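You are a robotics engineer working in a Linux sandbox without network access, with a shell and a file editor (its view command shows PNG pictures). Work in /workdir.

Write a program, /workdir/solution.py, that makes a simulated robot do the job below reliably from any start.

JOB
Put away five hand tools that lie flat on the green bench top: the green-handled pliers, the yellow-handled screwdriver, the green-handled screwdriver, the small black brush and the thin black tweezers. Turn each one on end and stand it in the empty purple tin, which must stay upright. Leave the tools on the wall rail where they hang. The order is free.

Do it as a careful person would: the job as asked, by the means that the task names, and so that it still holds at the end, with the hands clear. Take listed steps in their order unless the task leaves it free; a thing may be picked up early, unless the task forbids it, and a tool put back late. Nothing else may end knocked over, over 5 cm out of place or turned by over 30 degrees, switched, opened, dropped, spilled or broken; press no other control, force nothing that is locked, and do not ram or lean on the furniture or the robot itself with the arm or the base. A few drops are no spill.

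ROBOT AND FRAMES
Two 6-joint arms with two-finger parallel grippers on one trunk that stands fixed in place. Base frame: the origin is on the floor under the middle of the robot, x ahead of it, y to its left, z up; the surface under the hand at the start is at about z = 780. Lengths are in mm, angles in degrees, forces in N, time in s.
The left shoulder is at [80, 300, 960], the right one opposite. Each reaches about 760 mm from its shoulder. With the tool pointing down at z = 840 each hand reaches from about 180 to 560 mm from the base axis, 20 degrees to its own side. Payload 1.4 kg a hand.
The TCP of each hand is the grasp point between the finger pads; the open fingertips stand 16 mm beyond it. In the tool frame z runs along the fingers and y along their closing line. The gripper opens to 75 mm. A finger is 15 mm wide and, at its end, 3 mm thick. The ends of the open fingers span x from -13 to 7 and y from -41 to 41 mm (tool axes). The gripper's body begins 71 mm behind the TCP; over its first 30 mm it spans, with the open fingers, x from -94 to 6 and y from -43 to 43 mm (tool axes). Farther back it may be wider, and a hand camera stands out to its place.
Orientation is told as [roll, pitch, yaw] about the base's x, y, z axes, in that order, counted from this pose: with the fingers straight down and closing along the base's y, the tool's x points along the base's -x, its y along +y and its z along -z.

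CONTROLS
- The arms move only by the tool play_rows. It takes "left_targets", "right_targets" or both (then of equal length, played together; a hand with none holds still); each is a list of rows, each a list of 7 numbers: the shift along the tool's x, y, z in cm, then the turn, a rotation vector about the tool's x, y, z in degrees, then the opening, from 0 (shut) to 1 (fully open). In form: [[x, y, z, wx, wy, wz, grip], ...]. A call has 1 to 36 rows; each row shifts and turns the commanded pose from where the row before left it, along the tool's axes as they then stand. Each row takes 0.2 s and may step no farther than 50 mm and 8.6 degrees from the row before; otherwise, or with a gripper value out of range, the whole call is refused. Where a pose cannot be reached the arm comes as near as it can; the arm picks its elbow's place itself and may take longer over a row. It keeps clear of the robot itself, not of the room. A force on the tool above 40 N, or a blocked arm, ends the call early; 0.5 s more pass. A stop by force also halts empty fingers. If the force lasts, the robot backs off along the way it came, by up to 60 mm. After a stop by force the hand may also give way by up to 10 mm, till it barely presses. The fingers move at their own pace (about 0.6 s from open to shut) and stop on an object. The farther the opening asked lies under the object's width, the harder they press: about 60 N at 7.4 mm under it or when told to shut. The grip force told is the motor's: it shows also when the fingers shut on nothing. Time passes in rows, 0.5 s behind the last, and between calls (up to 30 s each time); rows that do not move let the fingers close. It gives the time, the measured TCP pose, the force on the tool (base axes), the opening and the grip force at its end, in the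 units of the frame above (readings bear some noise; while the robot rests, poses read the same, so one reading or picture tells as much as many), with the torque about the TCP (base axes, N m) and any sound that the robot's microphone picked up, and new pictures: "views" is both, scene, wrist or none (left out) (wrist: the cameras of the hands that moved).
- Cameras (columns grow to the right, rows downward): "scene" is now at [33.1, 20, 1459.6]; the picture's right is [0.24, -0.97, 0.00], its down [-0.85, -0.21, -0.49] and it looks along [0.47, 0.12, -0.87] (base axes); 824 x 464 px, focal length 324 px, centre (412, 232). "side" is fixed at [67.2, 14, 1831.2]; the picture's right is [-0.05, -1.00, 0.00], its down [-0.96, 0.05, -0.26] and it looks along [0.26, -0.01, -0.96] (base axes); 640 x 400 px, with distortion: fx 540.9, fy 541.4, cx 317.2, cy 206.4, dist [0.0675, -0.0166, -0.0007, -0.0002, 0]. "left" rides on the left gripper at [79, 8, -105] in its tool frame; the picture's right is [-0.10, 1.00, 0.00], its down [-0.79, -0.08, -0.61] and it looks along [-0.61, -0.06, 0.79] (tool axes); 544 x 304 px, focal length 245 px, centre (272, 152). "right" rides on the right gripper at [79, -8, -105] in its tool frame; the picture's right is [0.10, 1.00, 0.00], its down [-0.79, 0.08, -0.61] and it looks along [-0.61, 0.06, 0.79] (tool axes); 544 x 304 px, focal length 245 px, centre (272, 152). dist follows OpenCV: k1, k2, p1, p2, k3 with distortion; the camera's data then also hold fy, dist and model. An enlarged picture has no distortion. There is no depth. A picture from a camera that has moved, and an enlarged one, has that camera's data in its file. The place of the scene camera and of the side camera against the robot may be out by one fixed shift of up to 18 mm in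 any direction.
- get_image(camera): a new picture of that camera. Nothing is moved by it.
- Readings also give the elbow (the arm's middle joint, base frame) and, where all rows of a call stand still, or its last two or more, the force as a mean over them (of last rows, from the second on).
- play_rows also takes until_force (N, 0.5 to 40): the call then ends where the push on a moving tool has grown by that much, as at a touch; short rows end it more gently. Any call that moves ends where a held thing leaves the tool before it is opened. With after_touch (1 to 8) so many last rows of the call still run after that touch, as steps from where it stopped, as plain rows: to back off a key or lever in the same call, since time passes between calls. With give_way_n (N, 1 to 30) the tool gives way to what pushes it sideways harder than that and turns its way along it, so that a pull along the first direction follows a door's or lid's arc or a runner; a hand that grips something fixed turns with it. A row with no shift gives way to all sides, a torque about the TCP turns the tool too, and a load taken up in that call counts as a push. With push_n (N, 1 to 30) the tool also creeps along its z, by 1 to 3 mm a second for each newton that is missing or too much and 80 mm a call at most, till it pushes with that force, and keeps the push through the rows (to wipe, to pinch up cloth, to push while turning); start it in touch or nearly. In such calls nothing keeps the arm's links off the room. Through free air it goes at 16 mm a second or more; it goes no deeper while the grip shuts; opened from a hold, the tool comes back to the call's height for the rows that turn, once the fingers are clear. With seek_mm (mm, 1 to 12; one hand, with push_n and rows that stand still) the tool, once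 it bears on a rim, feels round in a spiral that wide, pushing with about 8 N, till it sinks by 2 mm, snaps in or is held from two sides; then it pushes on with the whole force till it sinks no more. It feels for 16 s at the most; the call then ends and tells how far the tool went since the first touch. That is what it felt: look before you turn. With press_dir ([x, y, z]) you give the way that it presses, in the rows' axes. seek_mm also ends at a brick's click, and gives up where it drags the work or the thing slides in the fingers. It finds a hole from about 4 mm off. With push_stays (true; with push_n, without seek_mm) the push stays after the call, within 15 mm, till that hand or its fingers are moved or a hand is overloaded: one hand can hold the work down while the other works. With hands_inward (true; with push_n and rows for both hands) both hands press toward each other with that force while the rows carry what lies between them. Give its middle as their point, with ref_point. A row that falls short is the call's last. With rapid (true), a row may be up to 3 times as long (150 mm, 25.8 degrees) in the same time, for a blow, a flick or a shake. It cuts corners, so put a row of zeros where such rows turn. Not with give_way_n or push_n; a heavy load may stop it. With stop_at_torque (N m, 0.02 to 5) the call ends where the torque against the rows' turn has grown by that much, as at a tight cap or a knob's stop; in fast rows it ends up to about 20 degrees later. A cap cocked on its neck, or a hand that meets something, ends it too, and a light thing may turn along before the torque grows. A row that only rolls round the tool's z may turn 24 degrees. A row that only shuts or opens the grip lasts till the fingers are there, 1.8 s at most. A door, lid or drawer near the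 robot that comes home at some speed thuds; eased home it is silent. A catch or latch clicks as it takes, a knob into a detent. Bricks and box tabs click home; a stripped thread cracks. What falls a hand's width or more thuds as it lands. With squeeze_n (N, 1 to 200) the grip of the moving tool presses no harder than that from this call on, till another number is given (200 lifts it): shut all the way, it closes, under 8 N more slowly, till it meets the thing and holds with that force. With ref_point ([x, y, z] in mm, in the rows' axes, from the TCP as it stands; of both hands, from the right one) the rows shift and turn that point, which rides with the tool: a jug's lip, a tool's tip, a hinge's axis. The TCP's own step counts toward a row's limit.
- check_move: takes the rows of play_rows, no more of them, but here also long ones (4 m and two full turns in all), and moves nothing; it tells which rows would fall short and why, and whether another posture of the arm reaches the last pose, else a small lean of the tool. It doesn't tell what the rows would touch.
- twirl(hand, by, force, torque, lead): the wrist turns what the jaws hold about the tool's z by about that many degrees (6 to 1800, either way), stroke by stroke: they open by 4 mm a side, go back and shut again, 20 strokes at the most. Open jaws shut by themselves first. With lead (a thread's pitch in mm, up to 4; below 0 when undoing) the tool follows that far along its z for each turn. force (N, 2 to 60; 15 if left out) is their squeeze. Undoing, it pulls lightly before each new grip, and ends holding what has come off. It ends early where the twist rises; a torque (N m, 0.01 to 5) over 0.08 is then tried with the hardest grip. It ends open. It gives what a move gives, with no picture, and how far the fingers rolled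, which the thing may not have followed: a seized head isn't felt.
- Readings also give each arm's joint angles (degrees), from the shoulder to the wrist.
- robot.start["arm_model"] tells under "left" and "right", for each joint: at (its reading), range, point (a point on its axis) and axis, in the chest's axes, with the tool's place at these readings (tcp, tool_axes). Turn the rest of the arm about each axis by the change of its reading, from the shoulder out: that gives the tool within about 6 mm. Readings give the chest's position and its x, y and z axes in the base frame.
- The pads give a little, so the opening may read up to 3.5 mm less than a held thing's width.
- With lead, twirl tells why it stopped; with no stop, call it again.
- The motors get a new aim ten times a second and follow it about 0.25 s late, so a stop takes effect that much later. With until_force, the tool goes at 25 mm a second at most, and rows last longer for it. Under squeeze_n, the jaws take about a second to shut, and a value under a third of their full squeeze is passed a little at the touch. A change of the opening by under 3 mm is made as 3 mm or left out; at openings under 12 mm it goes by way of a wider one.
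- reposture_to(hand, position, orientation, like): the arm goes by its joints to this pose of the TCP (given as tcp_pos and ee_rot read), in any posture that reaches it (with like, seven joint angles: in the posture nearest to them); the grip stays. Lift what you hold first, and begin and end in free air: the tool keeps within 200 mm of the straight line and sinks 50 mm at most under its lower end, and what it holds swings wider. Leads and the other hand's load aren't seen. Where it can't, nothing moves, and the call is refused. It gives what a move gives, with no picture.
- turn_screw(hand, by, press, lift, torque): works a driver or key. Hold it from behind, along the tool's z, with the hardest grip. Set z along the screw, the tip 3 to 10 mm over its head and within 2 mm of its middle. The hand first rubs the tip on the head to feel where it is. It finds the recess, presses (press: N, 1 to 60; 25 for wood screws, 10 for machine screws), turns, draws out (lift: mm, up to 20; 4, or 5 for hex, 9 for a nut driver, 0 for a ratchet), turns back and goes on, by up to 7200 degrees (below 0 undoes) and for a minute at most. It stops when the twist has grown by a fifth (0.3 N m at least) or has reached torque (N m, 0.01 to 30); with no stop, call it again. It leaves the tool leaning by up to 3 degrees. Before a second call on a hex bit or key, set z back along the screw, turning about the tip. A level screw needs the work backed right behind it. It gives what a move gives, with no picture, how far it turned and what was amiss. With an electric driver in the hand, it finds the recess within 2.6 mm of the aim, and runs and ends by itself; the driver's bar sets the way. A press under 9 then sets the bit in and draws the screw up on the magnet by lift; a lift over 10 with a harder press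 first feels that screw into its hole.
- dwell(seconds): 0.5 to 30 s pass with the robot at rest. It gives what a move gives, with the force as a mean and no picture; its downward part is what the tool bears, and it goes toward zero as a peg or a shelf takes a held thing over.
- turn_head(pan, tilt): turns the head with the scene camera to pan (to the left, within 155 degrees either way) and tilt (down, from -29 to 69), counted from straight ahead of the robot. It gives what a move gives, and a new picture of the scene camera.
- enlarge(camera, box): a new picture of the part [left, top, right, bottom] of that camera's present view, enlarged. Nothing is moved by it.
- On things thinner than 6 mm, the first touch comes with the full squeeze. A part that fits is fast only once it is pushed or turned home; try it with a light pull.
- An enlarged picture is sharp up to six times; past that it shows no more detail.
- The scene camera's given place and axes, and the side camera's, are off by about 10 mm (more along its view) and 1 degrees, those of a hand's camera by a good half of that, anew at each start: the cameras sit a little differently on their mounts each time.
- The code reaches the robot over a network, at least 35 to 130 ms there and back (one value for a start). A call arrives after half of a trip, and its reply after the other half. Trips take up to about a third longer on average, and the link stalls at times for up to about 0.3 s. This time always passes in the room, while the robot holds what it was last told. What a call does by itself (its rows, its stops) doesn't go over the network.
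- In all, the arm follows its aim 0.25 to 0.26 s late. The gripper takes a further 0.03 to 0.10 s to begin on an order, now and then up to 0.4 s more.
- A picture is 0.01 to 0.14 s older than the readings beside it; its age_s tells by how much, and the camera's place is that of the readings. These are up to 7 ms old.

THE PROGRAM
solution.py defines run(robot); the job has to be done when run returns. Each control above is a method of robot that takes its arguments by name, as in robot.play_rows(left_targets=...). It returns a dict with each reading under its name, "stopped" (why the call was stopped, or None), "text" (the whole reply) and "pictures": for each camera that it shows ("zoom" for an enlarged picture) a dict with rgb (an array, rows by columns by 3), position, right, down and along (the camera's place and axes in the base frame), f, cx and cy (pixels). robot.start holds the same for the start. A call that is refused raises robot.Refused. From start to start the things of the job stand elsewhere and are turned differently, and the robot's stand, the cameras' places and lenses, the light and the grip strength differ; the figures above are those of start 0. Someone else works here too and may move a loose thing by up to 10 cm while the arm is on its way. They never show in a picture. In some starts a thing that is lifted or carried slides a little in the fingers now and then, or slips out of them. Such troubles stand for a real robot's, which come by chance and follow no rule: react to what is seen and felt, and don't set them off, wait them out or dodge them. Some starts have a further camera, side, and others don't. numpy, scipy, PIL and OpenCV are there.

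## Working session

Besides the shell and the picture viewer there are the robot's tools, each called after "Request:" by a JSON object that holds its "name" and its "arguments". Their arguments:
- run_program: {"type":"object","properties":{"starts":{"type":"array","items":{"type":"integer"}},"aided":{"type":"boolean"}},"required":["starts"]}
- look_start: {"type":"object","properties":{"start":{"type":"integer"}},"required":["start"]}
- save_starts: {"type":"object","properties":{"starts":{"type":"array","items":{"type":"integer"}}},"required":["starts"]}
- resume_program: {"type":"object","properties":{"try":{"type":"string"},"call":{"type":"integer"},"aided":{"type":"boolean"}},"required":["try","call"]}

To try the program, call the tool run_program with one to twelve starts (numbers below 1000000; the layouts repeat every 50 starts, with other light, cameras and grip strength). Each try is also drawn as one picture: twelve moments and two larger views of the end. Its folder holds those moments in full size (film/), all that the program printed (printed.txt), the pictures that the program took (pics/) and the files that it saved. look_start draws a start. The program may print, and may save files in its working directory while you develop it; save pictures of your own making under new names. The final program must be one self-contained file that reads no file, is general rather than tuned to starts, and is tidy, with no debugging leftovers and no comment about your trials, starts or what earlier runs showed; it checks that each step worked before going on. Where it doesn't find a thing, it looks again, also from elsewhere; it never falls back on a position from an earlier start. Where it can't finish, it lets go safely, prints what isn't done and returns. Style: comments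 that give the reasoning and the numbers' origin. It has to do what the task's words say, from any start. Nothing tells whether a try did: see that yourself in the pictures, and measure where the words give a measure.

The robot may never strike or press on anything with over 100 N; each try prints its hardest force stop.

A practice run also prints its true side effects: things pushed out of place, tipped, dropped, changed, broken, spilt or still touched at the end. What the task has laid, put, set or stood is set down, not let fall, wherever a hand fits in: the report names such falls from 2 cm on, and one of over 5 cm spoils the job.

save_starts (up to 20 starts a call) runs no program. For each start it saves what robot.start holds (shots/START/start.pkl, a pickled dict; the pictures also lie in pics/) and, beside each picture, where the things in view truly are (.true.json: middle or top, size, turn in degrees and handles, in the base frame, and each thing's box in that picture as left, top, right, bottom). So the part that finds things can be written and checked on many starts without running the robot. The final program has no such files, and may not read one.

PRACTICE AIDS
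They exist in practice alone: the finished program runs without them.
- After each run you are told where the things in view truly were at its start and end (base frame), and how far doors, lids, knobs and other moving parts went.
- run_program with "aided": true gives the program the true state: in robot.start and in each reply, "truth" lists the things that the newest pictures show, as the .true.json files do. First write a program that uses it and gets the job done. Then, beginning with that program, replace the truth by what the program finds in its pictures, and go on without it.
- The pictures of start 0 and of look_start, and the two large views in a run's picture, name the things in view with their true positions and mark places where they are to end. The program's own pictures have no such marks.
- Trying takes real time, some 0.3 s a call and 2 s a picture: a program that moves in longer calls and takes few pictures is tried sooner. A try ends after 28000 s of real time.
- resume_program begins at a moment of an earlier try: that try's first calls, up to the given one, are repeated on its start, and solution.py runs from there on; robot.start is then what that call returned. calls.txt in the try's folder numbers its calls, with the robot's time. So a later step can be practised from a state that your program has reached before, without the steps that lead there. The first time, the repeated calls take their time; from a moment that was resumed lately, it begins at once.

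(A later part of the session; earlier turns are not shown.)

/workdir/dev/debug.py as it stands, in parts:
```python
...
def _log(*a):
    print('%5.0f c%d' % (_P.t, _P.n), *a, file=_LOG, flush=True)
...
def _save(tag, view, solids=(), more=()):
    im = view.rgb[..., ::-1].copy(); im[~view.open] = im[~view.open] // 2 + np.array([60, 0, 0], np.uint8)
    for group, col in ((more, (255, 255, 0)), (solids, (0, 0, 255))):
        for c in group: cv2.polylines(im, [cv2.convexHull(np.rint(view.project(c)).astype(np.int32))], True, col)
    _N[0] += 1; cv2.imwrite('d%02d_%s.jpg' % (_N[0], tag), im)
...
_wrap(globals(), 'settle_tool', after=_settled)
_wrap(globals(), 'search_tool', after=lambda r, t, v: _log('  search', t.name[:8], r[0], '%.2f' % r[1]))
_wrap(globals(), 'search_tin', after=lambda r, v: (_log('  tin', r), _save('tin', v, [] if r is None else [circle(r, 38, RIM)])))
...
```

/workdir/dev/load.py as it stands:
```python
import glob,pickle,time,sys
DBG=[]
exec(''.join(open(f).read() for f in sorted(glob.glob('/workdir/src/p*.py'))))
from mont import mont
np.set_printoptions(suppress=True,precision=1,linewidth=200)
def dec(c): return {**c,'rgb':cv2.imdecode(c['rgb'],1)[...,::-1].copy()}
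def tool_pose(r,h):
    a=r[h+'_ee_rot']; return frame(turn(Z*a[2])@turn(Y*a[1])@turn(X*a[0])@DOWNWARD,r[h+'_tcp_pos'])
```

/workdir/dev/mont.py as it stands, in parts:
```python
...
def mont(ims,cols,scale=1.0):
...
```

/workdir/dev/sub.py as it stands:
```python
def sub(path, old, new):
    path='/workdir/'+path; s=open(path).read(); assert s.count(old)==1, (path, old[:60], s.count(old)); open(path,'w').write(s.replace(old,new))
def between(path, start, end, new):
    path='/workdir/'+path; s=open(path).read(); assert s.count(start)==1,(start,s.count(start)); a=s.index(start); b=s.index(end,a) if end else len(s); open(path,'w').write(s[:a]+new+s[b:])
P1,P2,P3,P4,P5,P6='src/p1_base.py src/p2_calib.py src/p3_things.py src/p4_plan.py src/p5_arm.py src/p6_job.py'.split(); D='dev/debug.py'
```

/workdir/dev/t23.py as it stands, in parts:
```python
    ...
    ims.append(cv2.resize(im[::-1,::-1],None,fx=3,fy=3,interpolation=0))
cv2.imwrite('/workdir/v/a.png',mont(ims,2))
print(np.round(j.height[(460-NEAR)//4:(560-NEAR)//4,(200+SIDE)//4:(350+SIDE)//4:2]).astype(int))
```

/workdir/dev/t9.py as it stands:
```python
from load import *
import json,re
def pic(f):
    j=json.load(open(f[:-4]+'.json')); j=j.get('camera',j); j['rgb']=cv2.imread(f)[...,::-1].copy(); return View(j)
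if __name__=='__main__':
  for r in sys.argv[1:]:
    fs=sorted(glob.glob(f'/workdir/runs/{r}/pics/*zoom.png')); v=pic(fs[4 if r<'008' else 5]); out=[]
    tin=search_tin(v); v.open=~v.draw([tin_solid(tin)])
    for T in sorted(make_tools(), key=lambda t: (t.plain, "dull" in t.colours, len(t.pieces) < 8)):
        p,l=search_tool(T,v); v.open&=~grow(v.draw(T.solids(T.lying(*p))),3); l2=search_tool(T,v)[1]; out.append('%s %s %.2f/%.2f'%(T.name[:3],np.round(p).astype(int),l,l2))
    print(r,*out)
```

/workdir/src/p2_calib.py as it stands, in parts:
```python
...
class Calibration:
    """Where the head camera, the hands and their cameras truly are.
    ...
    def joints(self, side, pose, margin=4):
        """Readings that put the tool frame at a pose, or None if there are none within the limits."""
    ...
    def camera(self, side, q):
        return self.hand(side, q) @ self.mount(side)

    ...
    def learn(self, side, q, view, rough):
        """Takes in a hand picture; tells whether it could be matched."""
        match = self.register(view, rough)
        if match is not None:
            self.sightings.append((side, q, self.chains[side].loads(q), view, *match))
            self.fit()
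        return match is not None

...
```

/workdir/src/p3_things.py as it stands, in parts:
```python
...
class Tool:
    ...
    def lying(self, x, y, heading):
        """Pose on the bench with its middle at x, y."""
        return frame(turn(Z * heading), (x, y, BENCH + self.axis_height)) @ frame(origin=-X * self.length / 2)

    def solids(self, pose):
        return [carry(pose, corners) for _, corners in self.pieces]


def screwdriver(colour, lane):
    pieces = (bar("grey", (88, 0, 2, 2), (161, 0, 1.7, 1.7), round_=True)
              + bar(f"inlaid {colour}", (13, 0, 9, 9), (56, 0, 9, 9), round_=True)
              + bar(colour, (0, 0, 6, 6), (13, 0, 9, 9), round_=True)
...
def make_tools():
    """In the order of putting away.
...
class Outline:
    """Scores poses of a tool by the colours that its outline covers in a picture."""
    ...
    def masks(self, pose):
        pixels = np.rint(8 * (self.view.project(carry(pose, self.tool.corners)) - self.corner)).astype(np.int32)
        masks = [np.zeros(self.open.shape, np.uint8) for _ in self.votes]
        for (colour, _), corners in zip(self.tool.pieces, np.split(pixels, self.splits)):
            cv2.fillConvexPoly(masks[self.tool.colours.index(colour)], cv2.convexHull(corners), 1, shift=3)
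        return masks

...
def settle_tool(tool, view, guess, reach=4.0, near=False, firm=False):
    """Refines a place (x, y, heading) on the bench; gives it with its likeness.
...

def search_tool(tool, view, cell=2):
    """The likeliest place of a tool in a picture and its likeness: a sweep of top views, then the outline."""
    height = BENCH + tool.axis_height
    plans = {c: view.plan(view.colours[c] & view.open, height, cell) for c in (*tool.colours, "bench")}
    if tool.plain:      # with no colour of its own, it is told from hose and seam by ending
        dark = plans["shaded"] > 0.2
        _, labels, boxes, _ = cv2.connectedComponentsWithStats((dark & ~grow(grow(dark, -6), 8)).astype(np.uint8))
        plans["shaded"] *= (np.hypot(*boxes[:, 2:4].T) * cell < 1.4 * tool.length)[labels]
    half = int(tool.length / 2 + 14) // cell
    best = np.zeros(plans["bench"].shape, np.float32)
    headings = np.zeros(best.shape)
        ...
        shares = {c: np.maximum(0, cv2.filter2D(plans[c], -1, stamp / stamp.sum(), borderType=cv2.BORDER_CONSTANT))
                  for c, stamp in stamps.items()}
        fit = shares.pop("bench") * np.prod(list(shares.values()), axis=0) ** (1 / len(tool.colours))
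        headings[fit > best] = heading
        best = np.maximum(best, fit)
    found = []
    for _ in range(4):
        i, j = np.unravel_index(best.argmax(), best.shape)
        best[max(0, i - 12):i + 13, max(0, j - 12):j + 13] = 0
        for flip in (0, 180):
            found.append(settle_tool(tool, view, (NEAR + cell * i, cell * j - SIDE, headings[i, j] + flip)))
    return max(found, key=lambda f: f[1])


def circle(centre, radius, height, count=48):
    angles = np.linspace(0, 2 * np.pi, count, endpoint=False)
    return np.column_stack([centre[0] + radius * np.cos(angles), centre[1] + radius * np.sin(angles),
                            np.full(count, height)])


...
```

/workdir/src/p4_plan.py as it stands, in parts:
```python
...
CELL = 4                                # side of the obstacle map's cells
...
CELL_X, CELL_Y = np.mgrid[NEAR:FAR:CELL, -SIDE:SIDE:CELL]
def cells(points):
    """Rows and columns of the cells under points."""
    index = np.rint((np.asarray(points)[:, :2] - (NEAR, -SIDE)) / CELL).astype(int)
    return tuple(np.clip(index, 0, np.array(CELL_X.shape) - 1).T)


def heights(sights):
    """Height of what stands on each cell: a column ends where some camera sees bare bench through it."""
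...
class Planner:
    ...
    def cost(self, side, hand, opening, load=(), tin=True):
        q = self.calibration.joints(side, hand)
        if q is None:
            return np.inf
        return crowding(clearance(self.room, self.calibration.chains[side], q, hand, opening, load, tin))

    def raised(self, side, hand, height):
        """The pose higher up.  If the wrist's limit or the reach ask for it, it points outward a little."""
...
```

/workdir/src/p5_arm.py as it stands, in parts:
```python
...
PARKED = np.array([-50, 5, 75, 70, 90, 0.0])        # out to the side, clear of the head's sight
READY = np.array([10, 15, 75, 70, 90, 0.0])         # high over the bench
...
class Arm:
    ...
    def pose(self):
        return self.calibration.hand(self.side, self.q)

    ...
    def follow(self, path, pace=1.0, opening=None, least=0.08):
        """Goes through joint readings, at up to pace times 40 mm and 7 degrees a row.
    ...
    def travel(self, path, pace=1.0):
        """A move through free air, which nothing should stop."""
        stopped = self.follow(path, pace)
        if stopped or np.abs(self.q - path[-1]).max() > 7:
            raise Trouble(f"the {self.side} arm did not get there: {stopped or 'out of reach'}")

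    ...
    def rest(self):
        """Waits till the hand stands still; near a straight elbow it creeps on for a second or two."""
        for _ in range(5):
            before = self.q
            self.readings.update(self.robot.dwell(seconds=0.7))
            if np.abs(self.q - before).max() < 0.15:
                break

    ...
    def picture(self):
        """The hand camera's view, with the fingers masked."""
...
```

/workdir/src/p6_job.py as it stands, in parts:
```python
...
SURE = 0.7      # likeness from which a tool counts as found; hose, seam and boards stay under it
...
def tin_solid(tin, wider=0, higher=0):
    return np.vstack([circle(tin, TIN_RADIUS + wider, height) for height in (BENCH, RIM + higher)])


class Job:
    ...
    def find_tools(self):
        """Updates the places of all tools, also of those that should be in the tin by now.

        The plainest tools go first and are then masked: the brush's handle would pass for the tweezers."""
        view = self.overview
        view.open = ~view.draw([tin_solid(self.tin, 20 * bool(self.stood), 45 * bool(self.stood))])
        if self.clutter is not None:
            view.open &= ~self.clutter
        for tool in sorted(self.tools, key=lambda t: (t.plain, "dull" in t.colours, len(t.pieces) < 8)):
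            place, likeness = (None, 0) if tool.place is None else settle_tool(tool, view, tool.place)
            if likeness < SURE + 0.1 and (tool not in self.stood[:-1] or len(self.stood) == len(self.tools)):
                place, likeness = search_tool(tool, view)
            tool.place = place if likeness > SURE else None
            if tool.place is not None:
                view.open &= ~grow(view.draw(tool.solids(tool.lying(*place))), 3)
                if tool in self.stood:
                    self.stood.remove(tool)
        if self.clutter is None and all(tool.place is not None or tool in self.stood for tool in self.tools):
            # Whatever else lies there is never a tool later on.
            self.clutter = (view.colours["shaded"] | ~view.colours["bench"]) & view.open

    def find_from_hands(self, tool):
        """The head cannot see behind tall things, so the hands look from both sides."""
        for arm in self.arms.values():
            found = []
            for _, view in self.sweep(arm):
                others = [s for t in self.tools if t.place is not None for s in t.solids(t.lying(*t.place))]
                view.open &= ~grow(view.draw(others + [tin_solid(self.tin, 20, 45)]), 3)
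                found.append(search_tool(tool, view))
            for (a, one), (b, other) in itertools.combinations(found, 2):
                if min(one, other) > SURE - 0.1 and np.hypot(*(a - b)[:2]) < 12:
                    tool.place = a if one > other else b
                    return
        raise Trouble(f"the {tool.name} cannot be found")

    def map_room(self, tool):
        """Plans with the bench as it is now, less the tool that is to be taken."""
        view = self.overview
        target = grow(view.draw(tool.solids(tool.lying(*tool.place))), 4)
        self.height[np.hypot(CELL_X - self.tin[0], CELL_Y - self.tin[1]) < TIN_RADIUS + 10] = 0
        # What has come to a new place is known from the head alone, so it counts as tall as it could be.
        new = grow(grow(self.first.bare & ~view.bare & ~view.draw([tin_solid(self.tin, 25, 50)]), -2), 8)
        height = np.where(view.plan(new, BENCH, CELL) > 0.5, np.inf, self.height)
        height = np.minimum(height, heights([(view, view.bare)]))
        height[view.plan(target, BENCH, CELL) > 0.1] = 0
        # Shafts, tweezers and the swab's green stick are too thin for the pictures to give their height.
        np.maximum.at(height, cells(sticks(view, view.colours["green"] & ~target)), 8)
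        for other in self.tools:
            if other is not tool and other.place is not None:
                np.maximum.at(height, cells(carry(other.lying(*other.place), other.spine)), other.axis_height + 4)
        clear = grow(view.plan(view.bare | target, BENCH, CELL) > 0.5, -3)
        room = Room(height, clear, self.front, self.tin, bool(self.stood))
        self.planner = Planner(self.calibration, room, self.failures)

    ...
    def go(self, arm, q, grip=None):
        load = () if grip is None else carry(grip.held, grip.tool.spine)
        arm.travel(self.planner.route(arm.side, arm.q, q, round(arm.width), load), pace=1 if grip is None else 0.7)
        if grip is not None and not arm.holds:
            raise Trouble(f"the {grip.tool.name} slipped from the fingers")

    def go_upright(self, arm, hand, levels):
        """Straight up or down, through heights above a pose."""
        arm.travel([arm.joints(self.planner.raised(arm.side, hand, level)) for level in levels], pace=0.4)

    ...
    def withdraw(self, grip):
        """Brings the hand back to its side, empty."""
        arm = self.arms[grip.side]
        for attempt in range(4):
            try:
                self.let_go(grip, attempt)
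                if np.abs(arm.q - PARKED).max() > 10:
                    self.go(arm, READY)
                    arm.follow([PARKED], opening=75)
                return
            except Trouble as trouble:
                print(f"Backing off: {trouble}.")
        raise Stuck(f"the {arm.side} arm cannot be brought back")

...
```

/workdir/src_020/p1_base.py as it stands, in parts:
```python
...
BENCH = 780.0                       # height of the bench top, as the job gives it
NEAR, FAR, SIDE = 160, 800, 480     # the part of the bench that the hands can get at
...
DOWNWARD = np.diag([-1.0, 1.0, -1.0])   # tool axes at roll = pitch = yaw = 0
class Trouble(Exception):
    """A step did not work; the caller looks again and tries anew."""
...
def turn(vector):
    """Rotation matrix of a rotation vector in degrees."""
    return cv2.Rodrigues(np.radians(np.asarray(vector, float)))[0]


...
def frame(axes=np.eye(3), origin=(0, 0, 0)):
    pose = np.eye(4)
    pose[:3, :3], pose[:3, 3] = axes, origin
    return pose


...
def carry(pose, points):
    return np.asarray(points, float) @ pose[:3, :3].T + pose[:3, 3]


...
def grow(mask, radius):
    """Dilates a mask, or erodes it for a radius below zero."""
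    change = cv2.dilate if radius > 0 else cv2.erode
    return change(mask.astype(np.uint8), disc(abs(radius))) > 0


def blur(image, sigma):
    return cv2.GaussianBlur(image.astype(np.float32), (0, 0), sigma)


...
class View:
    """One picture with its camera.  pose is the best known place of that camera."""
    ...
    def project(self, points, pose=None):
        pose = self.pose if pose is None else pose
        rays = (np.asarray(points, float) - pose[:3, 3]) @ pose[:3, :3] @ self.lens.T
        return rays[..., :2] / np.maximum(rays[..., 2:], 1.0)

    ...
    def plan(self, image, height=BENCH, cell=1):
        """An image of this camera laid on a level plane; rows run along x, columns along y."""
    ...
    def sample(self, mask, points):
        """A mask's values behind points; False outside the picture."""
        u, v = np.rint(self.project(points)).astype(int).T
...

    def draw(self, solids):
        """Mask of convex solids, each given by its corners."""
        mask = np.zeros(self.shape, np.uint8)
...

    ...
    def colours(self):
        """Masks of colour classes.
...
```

```bash
cd /workdir/dev && cat > t26.py <<'EOF'
from t9 import *
def cached(run):
    c=pickle.load(open(f'/workdir/dev/cache/{run}.pkl','rb')); vs=[]
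    for k,d in c['views']: v=View.__new__(View); v.__dict__.update(d); vs.append((k,v))
    c['views']=vs
    if c['place'] is None: c['place']={'021_start20':np.array([565.5,252,93]),'022_start26':np.array([531,271,266.])}[run]
    return c
def parts(T,v,p):
    o=Outline(T,v,T.lying(*p),46); pose=T.lying(*p); m=o.masks(pose)[0]; votes=o.votes[0]
    win=np.s_[o.corner[1]:o.corner[1]+m.shape[0],o.corner[0]:o.corner[0]+m.shape[1]]
    outside=~grow(m>0,round(o.scale)+1)&o.open; rim=grow(m,round(3*o.scale)+2)&outside
    if not rim.any(): return (1,0,0,0)
    sh=v.colours['shaded'][win]; thin=votes>0; b=o.bench
    return thin[rim].mean(),(sh&~thin&b)[rim].mean(),(sh&~thin&~b)[rim].mean(),(~sh&~b)[rim].mean()
if __name__=='__main__':
  T=make_tools()[1]; R=[]
  for run in sys.argv[2:]:
    c=cached(run); true=c['place']
    for k,v in c['views']:
        p,l=settle_tool(T,v,true)
        if np.linalg.norm((p-true)[:2])<8 and v.sample(v.open,carry(T.lying(*p),T.spine)).mean()>0.9 and l>0.3: R.append((run,k,'T',p,l,parts(T,v,p)))
        v.open=v.open&~grow(v.draw(T.solids(T.lying(*true))),8)
        p,l=search_tool(T,v)
        if l>0.45: R.append((run,k,'F',p,l,parts(T,v,p),v.sample(v.open,carry(T.lying(*p),T.spine)).mean()))
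  pickle.dump(R,open(sys.argv[1],'wb'))
EOF
A=$(ls cache | sed 's/.pkl//'); L1=$(echo "$A" | awk 'NR%2' | tr '\n' ' '); L2=$(echo "$A" | awk 'NR%2==0' | tr '\n' ' '); time (OMP_NUM_THREADS=1 timeout 570 python3 t26.py /tmp/r1.pkl $L1 & OMP_NUM_THREADS=1 timeout 570 python3 t26.py /tmp/r2.pkl $L2; wait)
cat > t27.py <<'EOF'
import pickle,numpy as np
R=pickle.load(open('/tmp/r1.pkl','rb'))+pickle.load(open('/tmp/r2.pkl','rb'))
def var(r,wb,w,o):
    t,a,b,c=r[5]; old=1-t-0.4*(b+c); new=1-t-(1-wb)*a-(1-w)*b-(1-o)*c
    return r[4]*new/max(old,1e-3)
for par in ((1,.6,.6),(1,0,.6),(1,0,.8),(1,0,1),(0,0,1),(1,-.5,1),(1,.3,1)):
    print(par)
    for head in (True,False):
        T=sorted(var(r,*par) for r in R if r[2]=='T' and (r[1]=='head')==head); F=sorted((var(r,*par) for r in R if r[2]=='F' and (r[1]=='head')==head and r[6]>0.9),reverse=True)
        print('  head' if head else '  hand',len(T),'T low',np.round(T[:8] if head else np.percentile(T,[3,6,10,20,50]),2),'F high',np.round(F[:10],2))
    print('   26:',[(r[1],round(var(r,*par),2)) for r in R if r[2]=='T' and r[0] in('022_start26','021_start20')])
EOF
python3 t27.py
```

```text
(1, 0.6, 0.6)
  head 48 T low [0.33 0.63 0.81 0.84 0.88 0.9  0.9  0.9 ] F high [0.7  0.68 0.68 0.67 0.67 0.65 0.65 0.65 0.64 0.64]
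  hand 172 T low [0.62 0.72 0.83 0.89 0.96] F high [0.85 0.82 0.79 0.79 0.77 0.77 0.75 0.75 0.75 0.75]
   26: [('head', np.float64(0.63)), ('017_left', np.float64(1.0)), ('020_left', np.float64(0.98)), ('044_right', np.float64(1.0)), ('047_right', np.float64(0.98)), ('head', np.float64(0.33)), ('020_left', np.float64(0.81)), ('041_right', np.float64(0.62))]
(1, 0, 0.6)
  head 48 T low [0.23 0.62 0.81 0.84 0.88 0.9  0.9  0.9 ] F high [0.68 0.68 0.67 0.67 0.64 0.61 0.61 0.59 0.59 0.59]
  hand 172 T low [0.52 0.72 0.83 0.88 0.96] F high [0.78 0.76 0.76 0.75 0.74 0.74 0.73 0.73 0.72 0.72]
   26: [('head', np.float64(0.62)), ('017_left', np.float64(1.0)), ('020_left', np.float64(0.98)), ('044_right', np.float64(1.0)), ('047_right', np.float64(0.98)), ('head', np.float64(0.23)), ('020_left', np.float64(0.81)), ('041_right', np.float64(0.5))]
(1, 0, 0.8)
  head 48 T low [0.25 0.62 0.81 0.87 0.89 0.91 0.91 0.92] F high [0.73 0.73 0.72 0.72 0.69 0.67 0.65 0.63 0.63 0.62]
  hand 172 T low [0.54 0.72 0.84 0.9  0.96] F high [0.8  0.8  0.78 0.78 0.77 0.76 0.76 0.74 0.74 0.74]
   26: [('head', np.float64(0.62)), ('017_left', np.float64(1.0)), ('020_left', np.float64(0.98)), ('044_right', np.float64(1.0)), ('047_right', np.float64(0.99)), ('head', np.float64(0.25)), ('020_left', np.float64(0.88)), ('041_right', np.float64(0.53))]
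(1, 0, 1)
  head 48 T low [0.27 0.62 0.81 0.9  0.9  0.91 0.92 0.92] F high [0.79 0.78 0.77 0.77 0.74 0.72 0.7  0.68 0.68 0.66]
  hand 172 T low [0.56 0.73 0.85 0.91 0.97] F high [0.85 0.84 0.83 0.8  0.79 0.78 0.78 0.78 0.77 0.77]
   26: [('head', np.float64(0.62)), ('017_left', np.float64(1.0)), ('020_left', np.float64(0.98)), ('044_right', np.float64(1.0)), ('047_right', np.float64(0.99)), ('head', np.float64(0.27)), ('020_left', np.float64(0.96)), ('041_right', np.float64(0.55))]
(0, 0, 1)
  head 48 T low [0.27 0.62 0.81 0.9  0.9  0.91 0.92 0.92] F high [0.79 0.78 0.77 0.77 0.74 0.72 0.68 0.67 0.66 0.66]
  hand 172 T low [0.56 0.72 0.85 0.91 0.97] F high [0.79 0.79 0.78 0.78 0.78 0.78 0.77 0.77 0.76 0.75]
   26: [('head', np.float64(0.62)), ('017_left', np.float64(1.0)), ('020_left', np.float64(0.98)), ('044_right', np.float64(1.0)), ('047_right', np.float64(0.99)), ('head', np.float64(0.27)), ('020_left', np.float64(0.96)), ('041_right', np.float64(0.55))]
(1, -0.5, 1)
  head 48 T low [0.19 0.62 0.81 0.9  0.9  0.91 0.92 0.92] F high [0.79 0.78 0.77 0.77 0.74 0.72 0.68 0.66 0.65 0.65]
  hand 172 T low [0.52 0.73 0.83 0.91 0.97] F high [0.85 0.81 0.81 0.79 0.78 0.77 0.77 0.77 0.77 0.76]
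   26: [('head', np.float64(0.62)), ('017_left', np.float64(1.0)), ('020_left', np.float64(0.98)), ('044_right', np.float64(1.0)), ('047_right', np.float64(0.99)), ('head', np.float64(0.19)), ('020_left', np.float64(0.96)), ('041_right', np.float64(0.45))]
(1, 0.3, 1)
  head 48 T low [0.32 0.63 0.81 0.9  0.9  0.91 0.92 0.92] F high [0.79 0.78 0.77 0.77 0.74 0.72 0.71 0.7  0.69 0.66]
  hand 172 T low [0.61 0.73 0.86 0.91 0.97] F high [0.86 0.86 0.85 0.82 0.8  0.8  0.79 0.79 0.78 0.78]
   26: [('head', np.float64(0.63)), ('017_left', np.float64(1.0)), ('020_left', np.float64(0.98)), ('044_right', np.float64(1.0)), ('047_right', np.float64(0.99)), ('head', np.float64(0.32)), ('020_left', np.float64(0.96)), ('041_right', np.float64(0.61))]
real	5m30.278s
user	10m51.372s
sys	0m0.469s
```

```bash
cd /workdir/dev && cat > t28.py <<'EOF'
from t26 import *
R=pickle.load(open('/tmp/r1.pkl','rb'))+pickle.load(open('/tmp/r2.pkl','rb')); T=make_tools()[1]
def feats(r):
    c=cached(r[0]); v=dict(c['views'])[r[1]]; pose=T.lying(*r[3]); mid=carry(pose,X*60); d=mid-v.pose[:3,3]
    h=c['height']; sp=carry(pose,[(s,0,0) for s in range(0,121,4)])
    H=ndimage.grey_dilation(h,5)[cells(sp)]
    head=dict(c['views'])['head']; hb=head.sample(head.bare,sp).mean()
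    return v,'dist %.0f steep %.0f free %.2f medH %.0f headbare %.2f'%(np.linalg.norm(d),np.degrees(np.arccos(-d[2]/np.linalg.norm(d))),(H<=8).mean(),np.median(H),hb)
ims=[]
def crop(v,p,txt):
    u=v.project(carry(T.lying(*p),X*60)).astype(int); im=v.rgb[...,::-1].copy()
    for c in T.solids(T.lying(*p)): cv2.polylines(im,[cv2.convexHull(np.rint(v.project(c)).astype(np.int32))],True,(0,0,255))
    im=cv2.copyMakeBorder(im,100,100,100,100,0)[u[1]+20:u[1]+180,u[0]+20:u[0]+180]; cv2.putText(im,txt,(2,12),0,0.45,(0,255,255),1); return im
for head in (True,False):
  for r in sorted([r for r in R if r[2]=='F' and (r[1]=='head')==head and r[6]>0.9],key=lambda r:-r[4])[:8 if head else 24]:
    v,f=feats(r); print('F',r[0],r[1],np.round(r[3]),'%.2f'%r[4],f); ims.append(crop(v,r[3],'%.2f'%r[4]))
for r in sorted([r for r in R if r[2]=='T'],key=lambda r:r[4])[:24]:
    v,f=feats(r); print('T',r[0],r[1],np.round(r[3]),'%.2f'%r[4],f); ims.append(crop(v,r[3],'T %.2f'%r[4]))
cv2.imwrite('/workdir/v/a.png',mont(ims,8))
EOF
python3 t28.py
```

```text
F 015_start19 head [195. -47.  92.] 0.70 dist 659 steep 13 free 0.00 medH 60 headbare 0.00
F 016_start55 head [616. 100.  71.] 0.68 dist 897 steep 40 free 0.13 medH 60 headbare 0.94
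F 015_start52 head [645.  61.  70.] 0.68 dist 913 steep 43 free 0.26 medH 56 headbare 0.84
F 017_start52 head [645.  61.  70.] 0.67 dist 912 steep 43 free 0.23 medH 56 headbare 0.74
F 013_start9 head [646.  37.  70.] 0.67 dist 924 steep 42 free 0.13 medH 72 headbare 0.55
F 016_start58 head [678. -44.  24.] 0.65 dist 928 steep 44 free 0.10 medH 36 headbare 0.45
F 020_start64 head [672.  19.  27.] 0.65 dist 903 steep 44 free 0.10 medH 28 headbare 0.65
F 013_start13 head [671. -52.  23.] 0.65 dist 926 steep 44 free 0.10 medH 40 headbare 0.71
F 014_start14 022_left [ 553. -364.  516.] 0.85 dist 620 steep 63 free 0.00 medH 60 headbare 0.16
F 015_start51 022_left [ 529. -382.  510.] 0.82 dist 609 steep 63 free 0.00 medH 68 headbare 0.00
F 020_start64 025_left [ 551. -207.  190.] 0.79 dist 467 steep 38 free 1.00 medH 0 headbare 0.94
F 015_start50 041_right [599. 167.  42.] 0.79 dist 517 steep 57 free 0.68 medH 0 headbare 0.74
F 014_start14 025_left [ 549. -210.  366.] 0.77 dist 461 steep 38 free 1.00 medH 0 headbare 0.84
F 016_start57 028_left [723. -45.  28.] 0.77 dist 487 steep 50 free 0.19 medH 40 headbare 0.87
F 013_start6 014_left [741. 223. 102.] 0.75 dist 506 steep 56 free 0.10 medH 16 headbare 0.00
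F 013_start6 041_right [591. 308. 407.] 0.75 dist 615 steep 63 free 0.87 medH 0 headbare 0.94
F 013_start12 022_left [ 686. -236.   13.] 0.75 dist 615 steep 62 free 1.00 medH 0 headbare 1.00
F 014_start6 014_left [742. 220. 100.] 0.75 dist 507 steep 56 free 0.16 medH 16 headbare 0.00
F 021_start22 022_left [ 702. -238.   14.] 0.75 dist 624 steep 64 free 1.00 medH 0 headbare 1.00
F 017_start54 025_left [ 756. -354.  180.] 0.75 dist 645 steep 55 free 1.00 medH 0 headbare 1.00
F 016_start58 041_right [639. 375. 410.] 0.73 dist 667 steep 66 free 0.90 medH 0 headbare 0.97
F 022_start28 028_left [685. -38.  24.] 0.73 dist 462 steep 48 free 0.13 medH 32 headbare 0.90
F 015_start50 025_left [ 745. -328.  357.] 0.73 dist 623 steep 55 free 1.00 medH 0 headbare 1.00
F 014_start6 041_right [587. 301. 403.] 0.73 dist 608 steep 62 free 0.94 medH 0 headbare 0.97
F 014_start14 014_left [776. 353. 101.] 0.73 dist 541 steep 58 free 0.03 medH 16 headbare 0.71
F 013_start13 028_left [678. -43. 389.] 0.73 dist 460 steep 46 free 0.32 medH 24 headbare 0.90
F 020_start66 028_left [668. -51.  22.] 0.72 dist 443 steep 46 free 0.19 medH 24 headbare 1.00
F 014_start14 036_right [ 670. -246.  362.] 0.71 dist 452 steep 38 free 0.87 medH 0 headbare 0.90
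F 014_start16 028_left [667. -53.  24.] 0.70 dist 458 steep 46 free 0.16 medH 28 headbare 0.84
F 020_start63 028_left [671. -51.  24.] 0.70 dist 463 steep 45 free 0.16 medH 28 headbare 1.00
F 020_start62 033_right [ 723. -326.  180.] 0.70 dist 510 steep 55 free 1.00 medH 0 headbare 1.00
F 021_start25 041_right [588. 127.  44.] 0.70 dist 491 steep 55 free 0.68 medH 0 headbare 0.77
T 022_start26 head [531. 271. 264.] 0.33 dist 860 steep 39 free 0.23 medH 28 headbare 0.03
T 015_start17 025_left [532. 252. 161.] 0.40 dist 459 steep 37 free 0.81 medH 0 headbare 0.52
T 014_start17 025_left [532. 251. 162.] 0.41 dist 460 steep 37 free 0.84 medH 0 headbare 0.48
T 021_start25 017_left [351. 118.  99.] 0.45 dist 370 steep 21 free 1.00 medH 0 headbare 0.42
T 016_start54 025_left [548. 231. 342.] 0.47 dist 462 steep 37 free 0.71 medH 0 headbare 0.35
T 017_start54 025_left [548. 232. 341.] 0.48 dist 459 steep 37 free 0.77 medH 0 headbare 0.35
T 022_start26 041_right [528. 270. 268.] 0.62 dist 541 steep 59 free 0.19 medH 28 headbare 0.06
T 021_start20 head [563. 253.  93.] 0.63 dist 884 steep 40 free 1.00 medH 0 headbare 0.35
T 014_start18 014_left [614. 253.   2.] 0.65 dist 413 steep 47 free 1.00 medH 0 headbare 0.71
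T 015_start50 041_right [528. 214. 313.] 0.68 dist 502 steep 56 free 0.74 medH 0 headbare 0.35
T 013_start9 015_left [616. 260. 268.] 0.69 dist 412 steep 47 free 0.32 medH 12 headbare 0.39
T 022_start30 041_right [562. 217. 230.] 0.71 dist 525 steep 57 free 1.00 medH 0 headbare 0.94
T 021_start21 025_left [532. 208. 347.] 0.71 dist 457 steep 35 free 1.00 medH 0 headbare 0.45
T 021_start25 025_left [349. 119.  99.] 0.74 dist 385 steep 15 free 1.00 medH 0 headbare 0.45
T 013_start12 020_left [507. 245. 239.] 0.76 dist 321 steep 2 free 1.00 medH 0 headbare 0.68
T 021_start24 020_left [626. 247. 179.] 0.79 dist 350 steep 20 free 0.55 medH 8 headbare 0.48
T 014_start18 head [616. 251.   2.] 0.81 dist 933 steep 43 free 1.00 medH 0 headbare 0.68
T 022_start26 020_left [531. 271. 266.] 0.81 dist 320 steep 5 free 0.23 medH 28 headbare 0.06
T 017_start7 047_right [652. 264. 105.] 0.82 dist 504 steep 52 free 0.45 medH 12 headbare 0.19
T 015_start52 020_left [629. 281. 165.] 0.82 dist 344 steep 20 free 1.00 medH 0 headbare 0.29
T 020_start307 041_right [646. 265. 105.] 0.83 dist 593 steep 62 free 0.16 medH 16 headbare 0.19
T 021_start24 head [626. 247. 180.] 0.84 dist 934 steep 43 free 0.55 medH 8 headbare 0.45
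T 015_start17 014_left [532. 255. 161.] 0.85 dist 368 steep 38 free 0.81 medH 0 headbare 0.48
T 022_start31 041_right [667. 261. 233.] 0.86 dist 588 steep 63 free 1.00 medH 0 headbare 0.58
```

View /workdir/v/a.png

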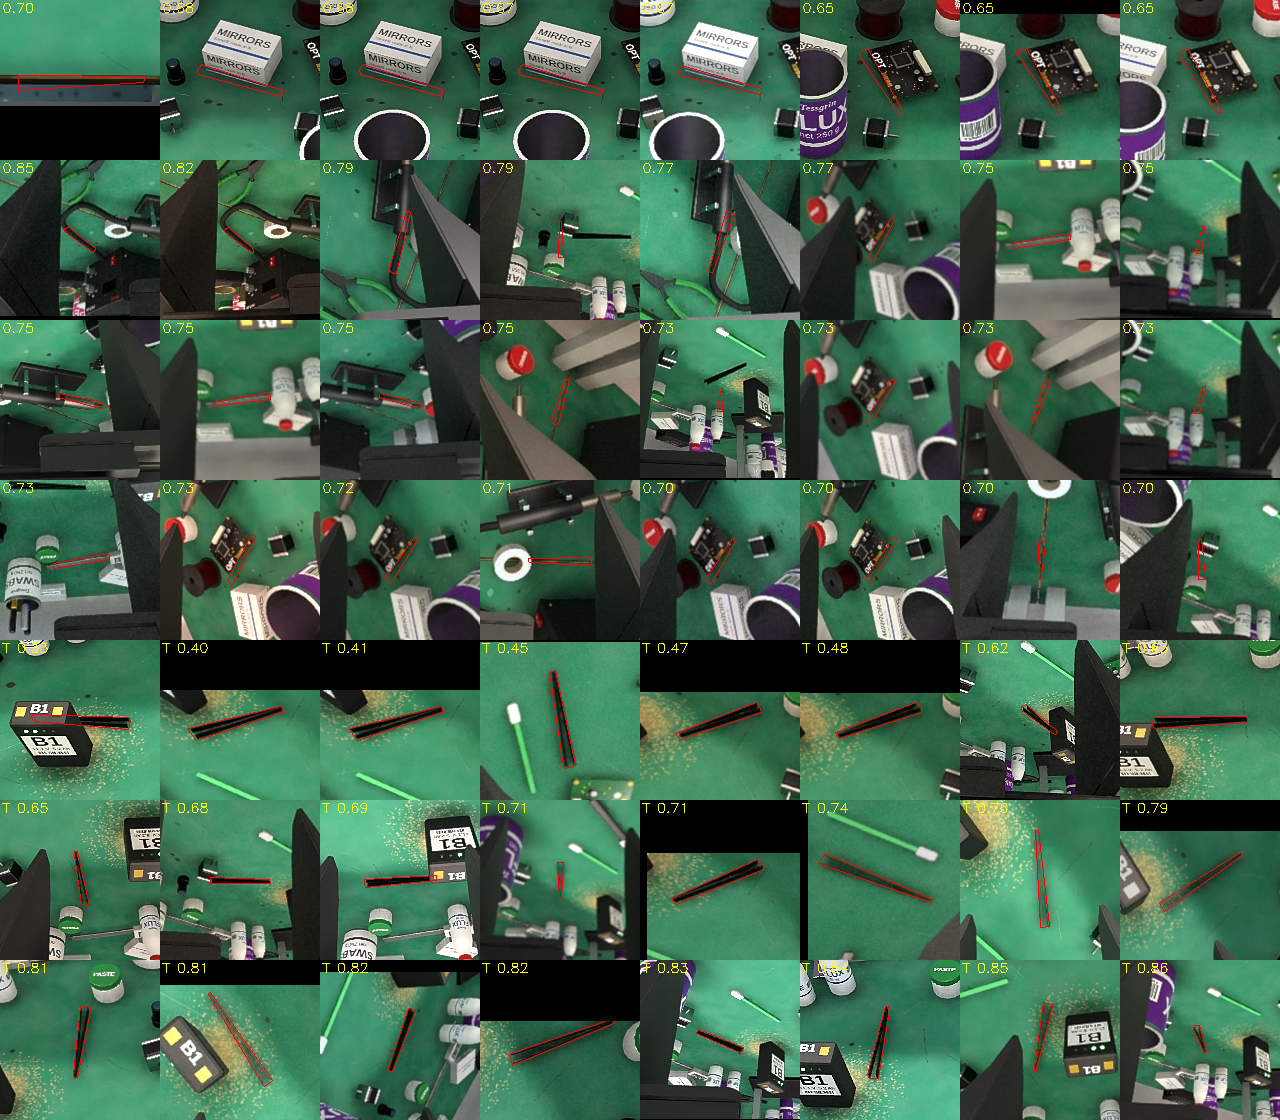

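```bash
cd /workdir/dev && python3 - <<'EOF'
from sub import *
sub(P3, '''    def solids(self, pose):
        return [carry(pose, corners) for _, corners in self.pieces]
''', '''    def solids(self, pose):
        return [carry(pose, corners) for _, corners in self.pieces]

    def resting(self):
        """Its solids on the bench, as far as its place is known."""
        return [] if self.place is None else self.solids(self.lying(*self.place))
''')
sub(P3, '''def search_tool(tool, view, cell=2):
    """The likeliest place of a tool in a picture and its likeness: a sweep of top views, then the outline."""
''', '''def search_tool(tool, view, spot=None, cell=2):
    """The likeliest place of a tool in a picture and its likeness: a sweep of top views, then the outline.

    With a spot, the search keeps within the tool's length of it."""
''')
sub(P3, '''    found = []
    for _ in range(4):
        i, j = np.unravel_index(best.argmax(), best.shape)
''', '''    if spot is not None:
        x, y = np.ogrid[NEAR:FAR:cell, -SIDE:SIDE:cell]
        best[np.hypot(x - spot[0], y - spot[1]) > tool.length] = -1
    found = []
    for _ in range(4):
        i, j = np.unravel_index(best.argmax(), best.shape)
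''')
sub(P3, "        best[max(0, i - 12):i + 13, max(0, j - 12):j + 13] = 0\n", "        best[max(0, i - 12):i + 13, max(0, j - 12):j + 13] = -1\n")
sub(P6, "                view.open &= ~grow(view.draw(tool.solids(tool.lying(*place))), 3)\n", "                view.open &= ~grow(view.draw(tool.resting()), 3)\n")
sub(P6, "        target = grow(view.draw(tool.solids(tool.lying(*tool.place))), 4)\n", "        target = grow(view.draw(tool.resting()), 4)\n")
between(P6, '''    def find_from_hands(self, tool):''', '''    def map_room(self, tool):''', '''    def blind_spots(self):
        """Middles of the stretches of bench that are hidden from the head, the largest first.

        A hand gets down to the bench up to 620 mm from its shoulder."""
        hidden = (self.overview.plan(self.overview.bare, BENCH, CELL) < 0.5) & (self.height < 40)
        x, y, _ = self.calibration.chains["left"].points[0]
        weight = blur(hidden, 7) * (np.hypot(CELL_X - x, np.abs(CELL_Y) - y) < 620)
        weight *= (CELL_X > self.front + 60) & (np.abs(CELL_Y) < SIDE - 80)
        spots = []
        while weight.max() > 0.05 and len(spots) < 10:
            spots.append((CELL_X.flat[weight.argmax()], CELL_Y.flat[weight.argmax()]))
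            weight[np.hypot(CELL_X - spots[-1][0], CELL_Y - spots[-1][1]) < 100] = 0
        return spots

    def peer(self, arm, tool, spot, heading):
        """What a hand finds when it looks down on a spot from either side, the picture's width along a heading."""
        found = []
        for azimuth in (heading - 90, heading + 90):
            hand = self.planner.raised(arm.side, frame(turn(Z * azimuth) @ DOWNWARD, (*spot, BENCH)), 180)
            if self.planner.cost(arm.side, hand, 75) > 1:
                continue
            self.go(arm, arm.joints(hand))
            arm.rest()
            view = arm.picture()
            if self.calibration.learn(arm.side, arm.q, view, rough=False):
                view.pose = self.calibration.camera(arm.side, arm.q)
                self.height = np.minimum(self.height, heights([(view, view.bare & view.open)]))
            others = [solid for other in self.tools for solid in other.resting()]
            view.open &= ~grow(view.draw(others + [tin_solid(self.tin)]), 3)
            found.append(search_tool(tool, view, spot))
        return found

    def find_from_hands(self, tool):
        """Looks behind the tall things, and then at the best guess there.

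        One picture may take a hose or a board's edge for the tool, so two have to agree."""
        self.map_room(tool)
        for spot in [*self.blind_spots(), search_tool(tool, self.overview)[0][:2]]:
            arm = self.arms["left" if spot[1] > 0 else "right"]
            try:
                arm.travel([READY])
                found = self.peer(arm, tool, spot, 0) + self.peer(arm, tool, spot, 90)
                guess, likeness = max(found, key=lambda f: f[1], default=(None, 0))
                if likeness > SURE - 0.2:
                    found += self.peer(arm, tool, guess[:2], guess[2])
            finally:
                self.park(arm)
            found.sort(key=lambda f: -f[1])
            for (a, one), (b, other) in itertools.combinations(found, 2):
                if (one + other) / 2 > SURE and np.hypot(*(a - b)[:2]) < 12:
                    tool.place = a
                    return
        raise Trouble(f"the {tool.name} cannot be found")

''')
sub(P6, '''    def go_upright(self, arm, hand, levels):''', '''    def park(self, arm):
        if np.abs(arm.q - PARKED).max() > 10:
            self.go(arm, READY)
            arm.follow([PARKED], opening=75)

    def go_upright(self, arm, hand, levels):''')
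sub(P6, '''                if np.abs(arm.q - PARKED).max() > 10:
                    self.go(arm, READY)
                    arm.follow([PARKED], opening=75)
                return
''', '''                self.park(arm)
                return
''')
sub(D, "after=lambda r, t, v: _log('  search', t.name[:8], r[0], '%.2f' % r[1]))", "after=lambda r, t, v, spot=None: (_log('  search', t.name[:8], r[0], '%.2f' % r[1], spot), spot is None or _save('peer', v, t.solids(t.lying(*r[0])))))")
EOF
cat > t29.py <<'EOF'
from t26 import *
ims=[]
for run in sys.argv[1:]:
    c=cached(run); n=int(run.split('start')[-1])%50
    j=Job.__new__(Job); j.calibration=Calibration(pickle.load(open(f'/workdir/shots/{n}/start.pkl','rb'))); j.tools,j.stood,j.failures=make_tools(),[],[]
    j.overview=j.first=c['views'][0][1]; j.height=c['height']; j.front=c['front']; j.tin=c['tin']; j.map_room(j.tools[1]); S=j.blind_spots()
    im=j.overview.rgb[...,::-1].copy(); out=[]
    for k,s in enumerate(S):
        u=j.overview.project(np.array([*s,BENCH])).astype(int); cv2.circle(im,tuple(u),6,(0,0,255),2); cv2.putText(im,str(k),tuple(u+8),0,0.7,(0,255,255),2)
        side='left' if s[1]>0 else 'right'; ok=''
        for az in (-90,90,0,180):
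            hand=j.planner.raised(side,frame(turn(Z*az)@DOWNWARD,(*s,BENCH)),180); cst=j.planner.cost(side,hand,75)
            ok+=' %d:%s'%(az,'%.0f'%np.degrees(np.arccos(-hand[2,2])) if cst<=1 else '-')
        out.append('(%d,%d)%s'%(*s,ok))
    print(run,*out,sep='\n   '); ims.append(im)
cv2.imwrite('/workdir/v/a.png',mont(ims,2,0.8))
EOF
python3 t29.py 022_start26 021_start20 017_start7 022_start27
```

```text
022_start26
   (552,-12) -90:- 90:28 0:32 180:-
   (612,-276) -90:18 90:20 0:30 180:-
   (520,-316) -90:4 90:4 0:10 180:-
   (536,324) -90:6 90:6 0:14 180:-
   (664,-160) -90:32 90:36 0:44 180:-
   (400,-352) -90:- 90:0 0:0 180:-
   (360,-96) -90:- 90:0 0:0 180:-
   (336,268) -90:0 90:0 0:0 180:-
   (328,-280) -90:0 90:0 0:0 180:-
   (264,396) -90:0 90:0 0:0 180:-
021_start20
   (500,-8) -90:- 90:20 0:22 180:-
   (632,-248) -90:24 90:24 0:34 180:-
   (656,-132) -90:30 90:36 0:44 180:-
   (532,336) -90:- 90:- 0:12 180:-
   (544,-296) -90:8 90:8 0:14 180:-
   (356,-280) -90:0 90:0 0:0 180:-
   (332,280) -90:0 90:0 0:0 180:-
   (552,-396) -90:- 90:- 0:- 180:-
   (400,-8) -90:- 90:6 0:8 180:-
   (436,-340) -90:- 90:0 0:0 180:-
017_start7
   (624,44) -90:38 90:30 0:42 180:-
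   (672,-220) -90:32 90:34 0:44 180:-
   (636,-324) -90:24 90:24 0:34 180:-
   (644,396) -90:- 90:- 0:- 180:-
   (432,312) -90:0 90:0 0:0 180:-
   (524,40) -90:20 90:- 0:24 180:-
   (440,-236) -90:0 90:0 0:0 180:-
   (520,-296) -90:4 90:4 0:10 180:-
   (436,-36) -90:- 90:8 0:10 180:-
   (616,300) -90:20 90:20 0:30 180:-
022_start27
   (516,100) -90:12 90:6 0:16 180:-
   (608,-152) -90:20 90:26 0:32 180:-
   (320,356) -90:0 90:0 0:0 180:-
   (628,-52) -90:30 90:38 0:42 180:-
   (536,-276) -90:6 90:6 0:14 180:-
   (420,72) -90:2 90:- 0:4 180:-
   (344,-180) -90:0 90:0 0:0 180:-
   (508,-180) -90:4 90:6 0:10 180:-
   (656,132) -90:36 90:30 0:44 180:-
   (424,-240) -90:0 90:0 0:0 180:-
```

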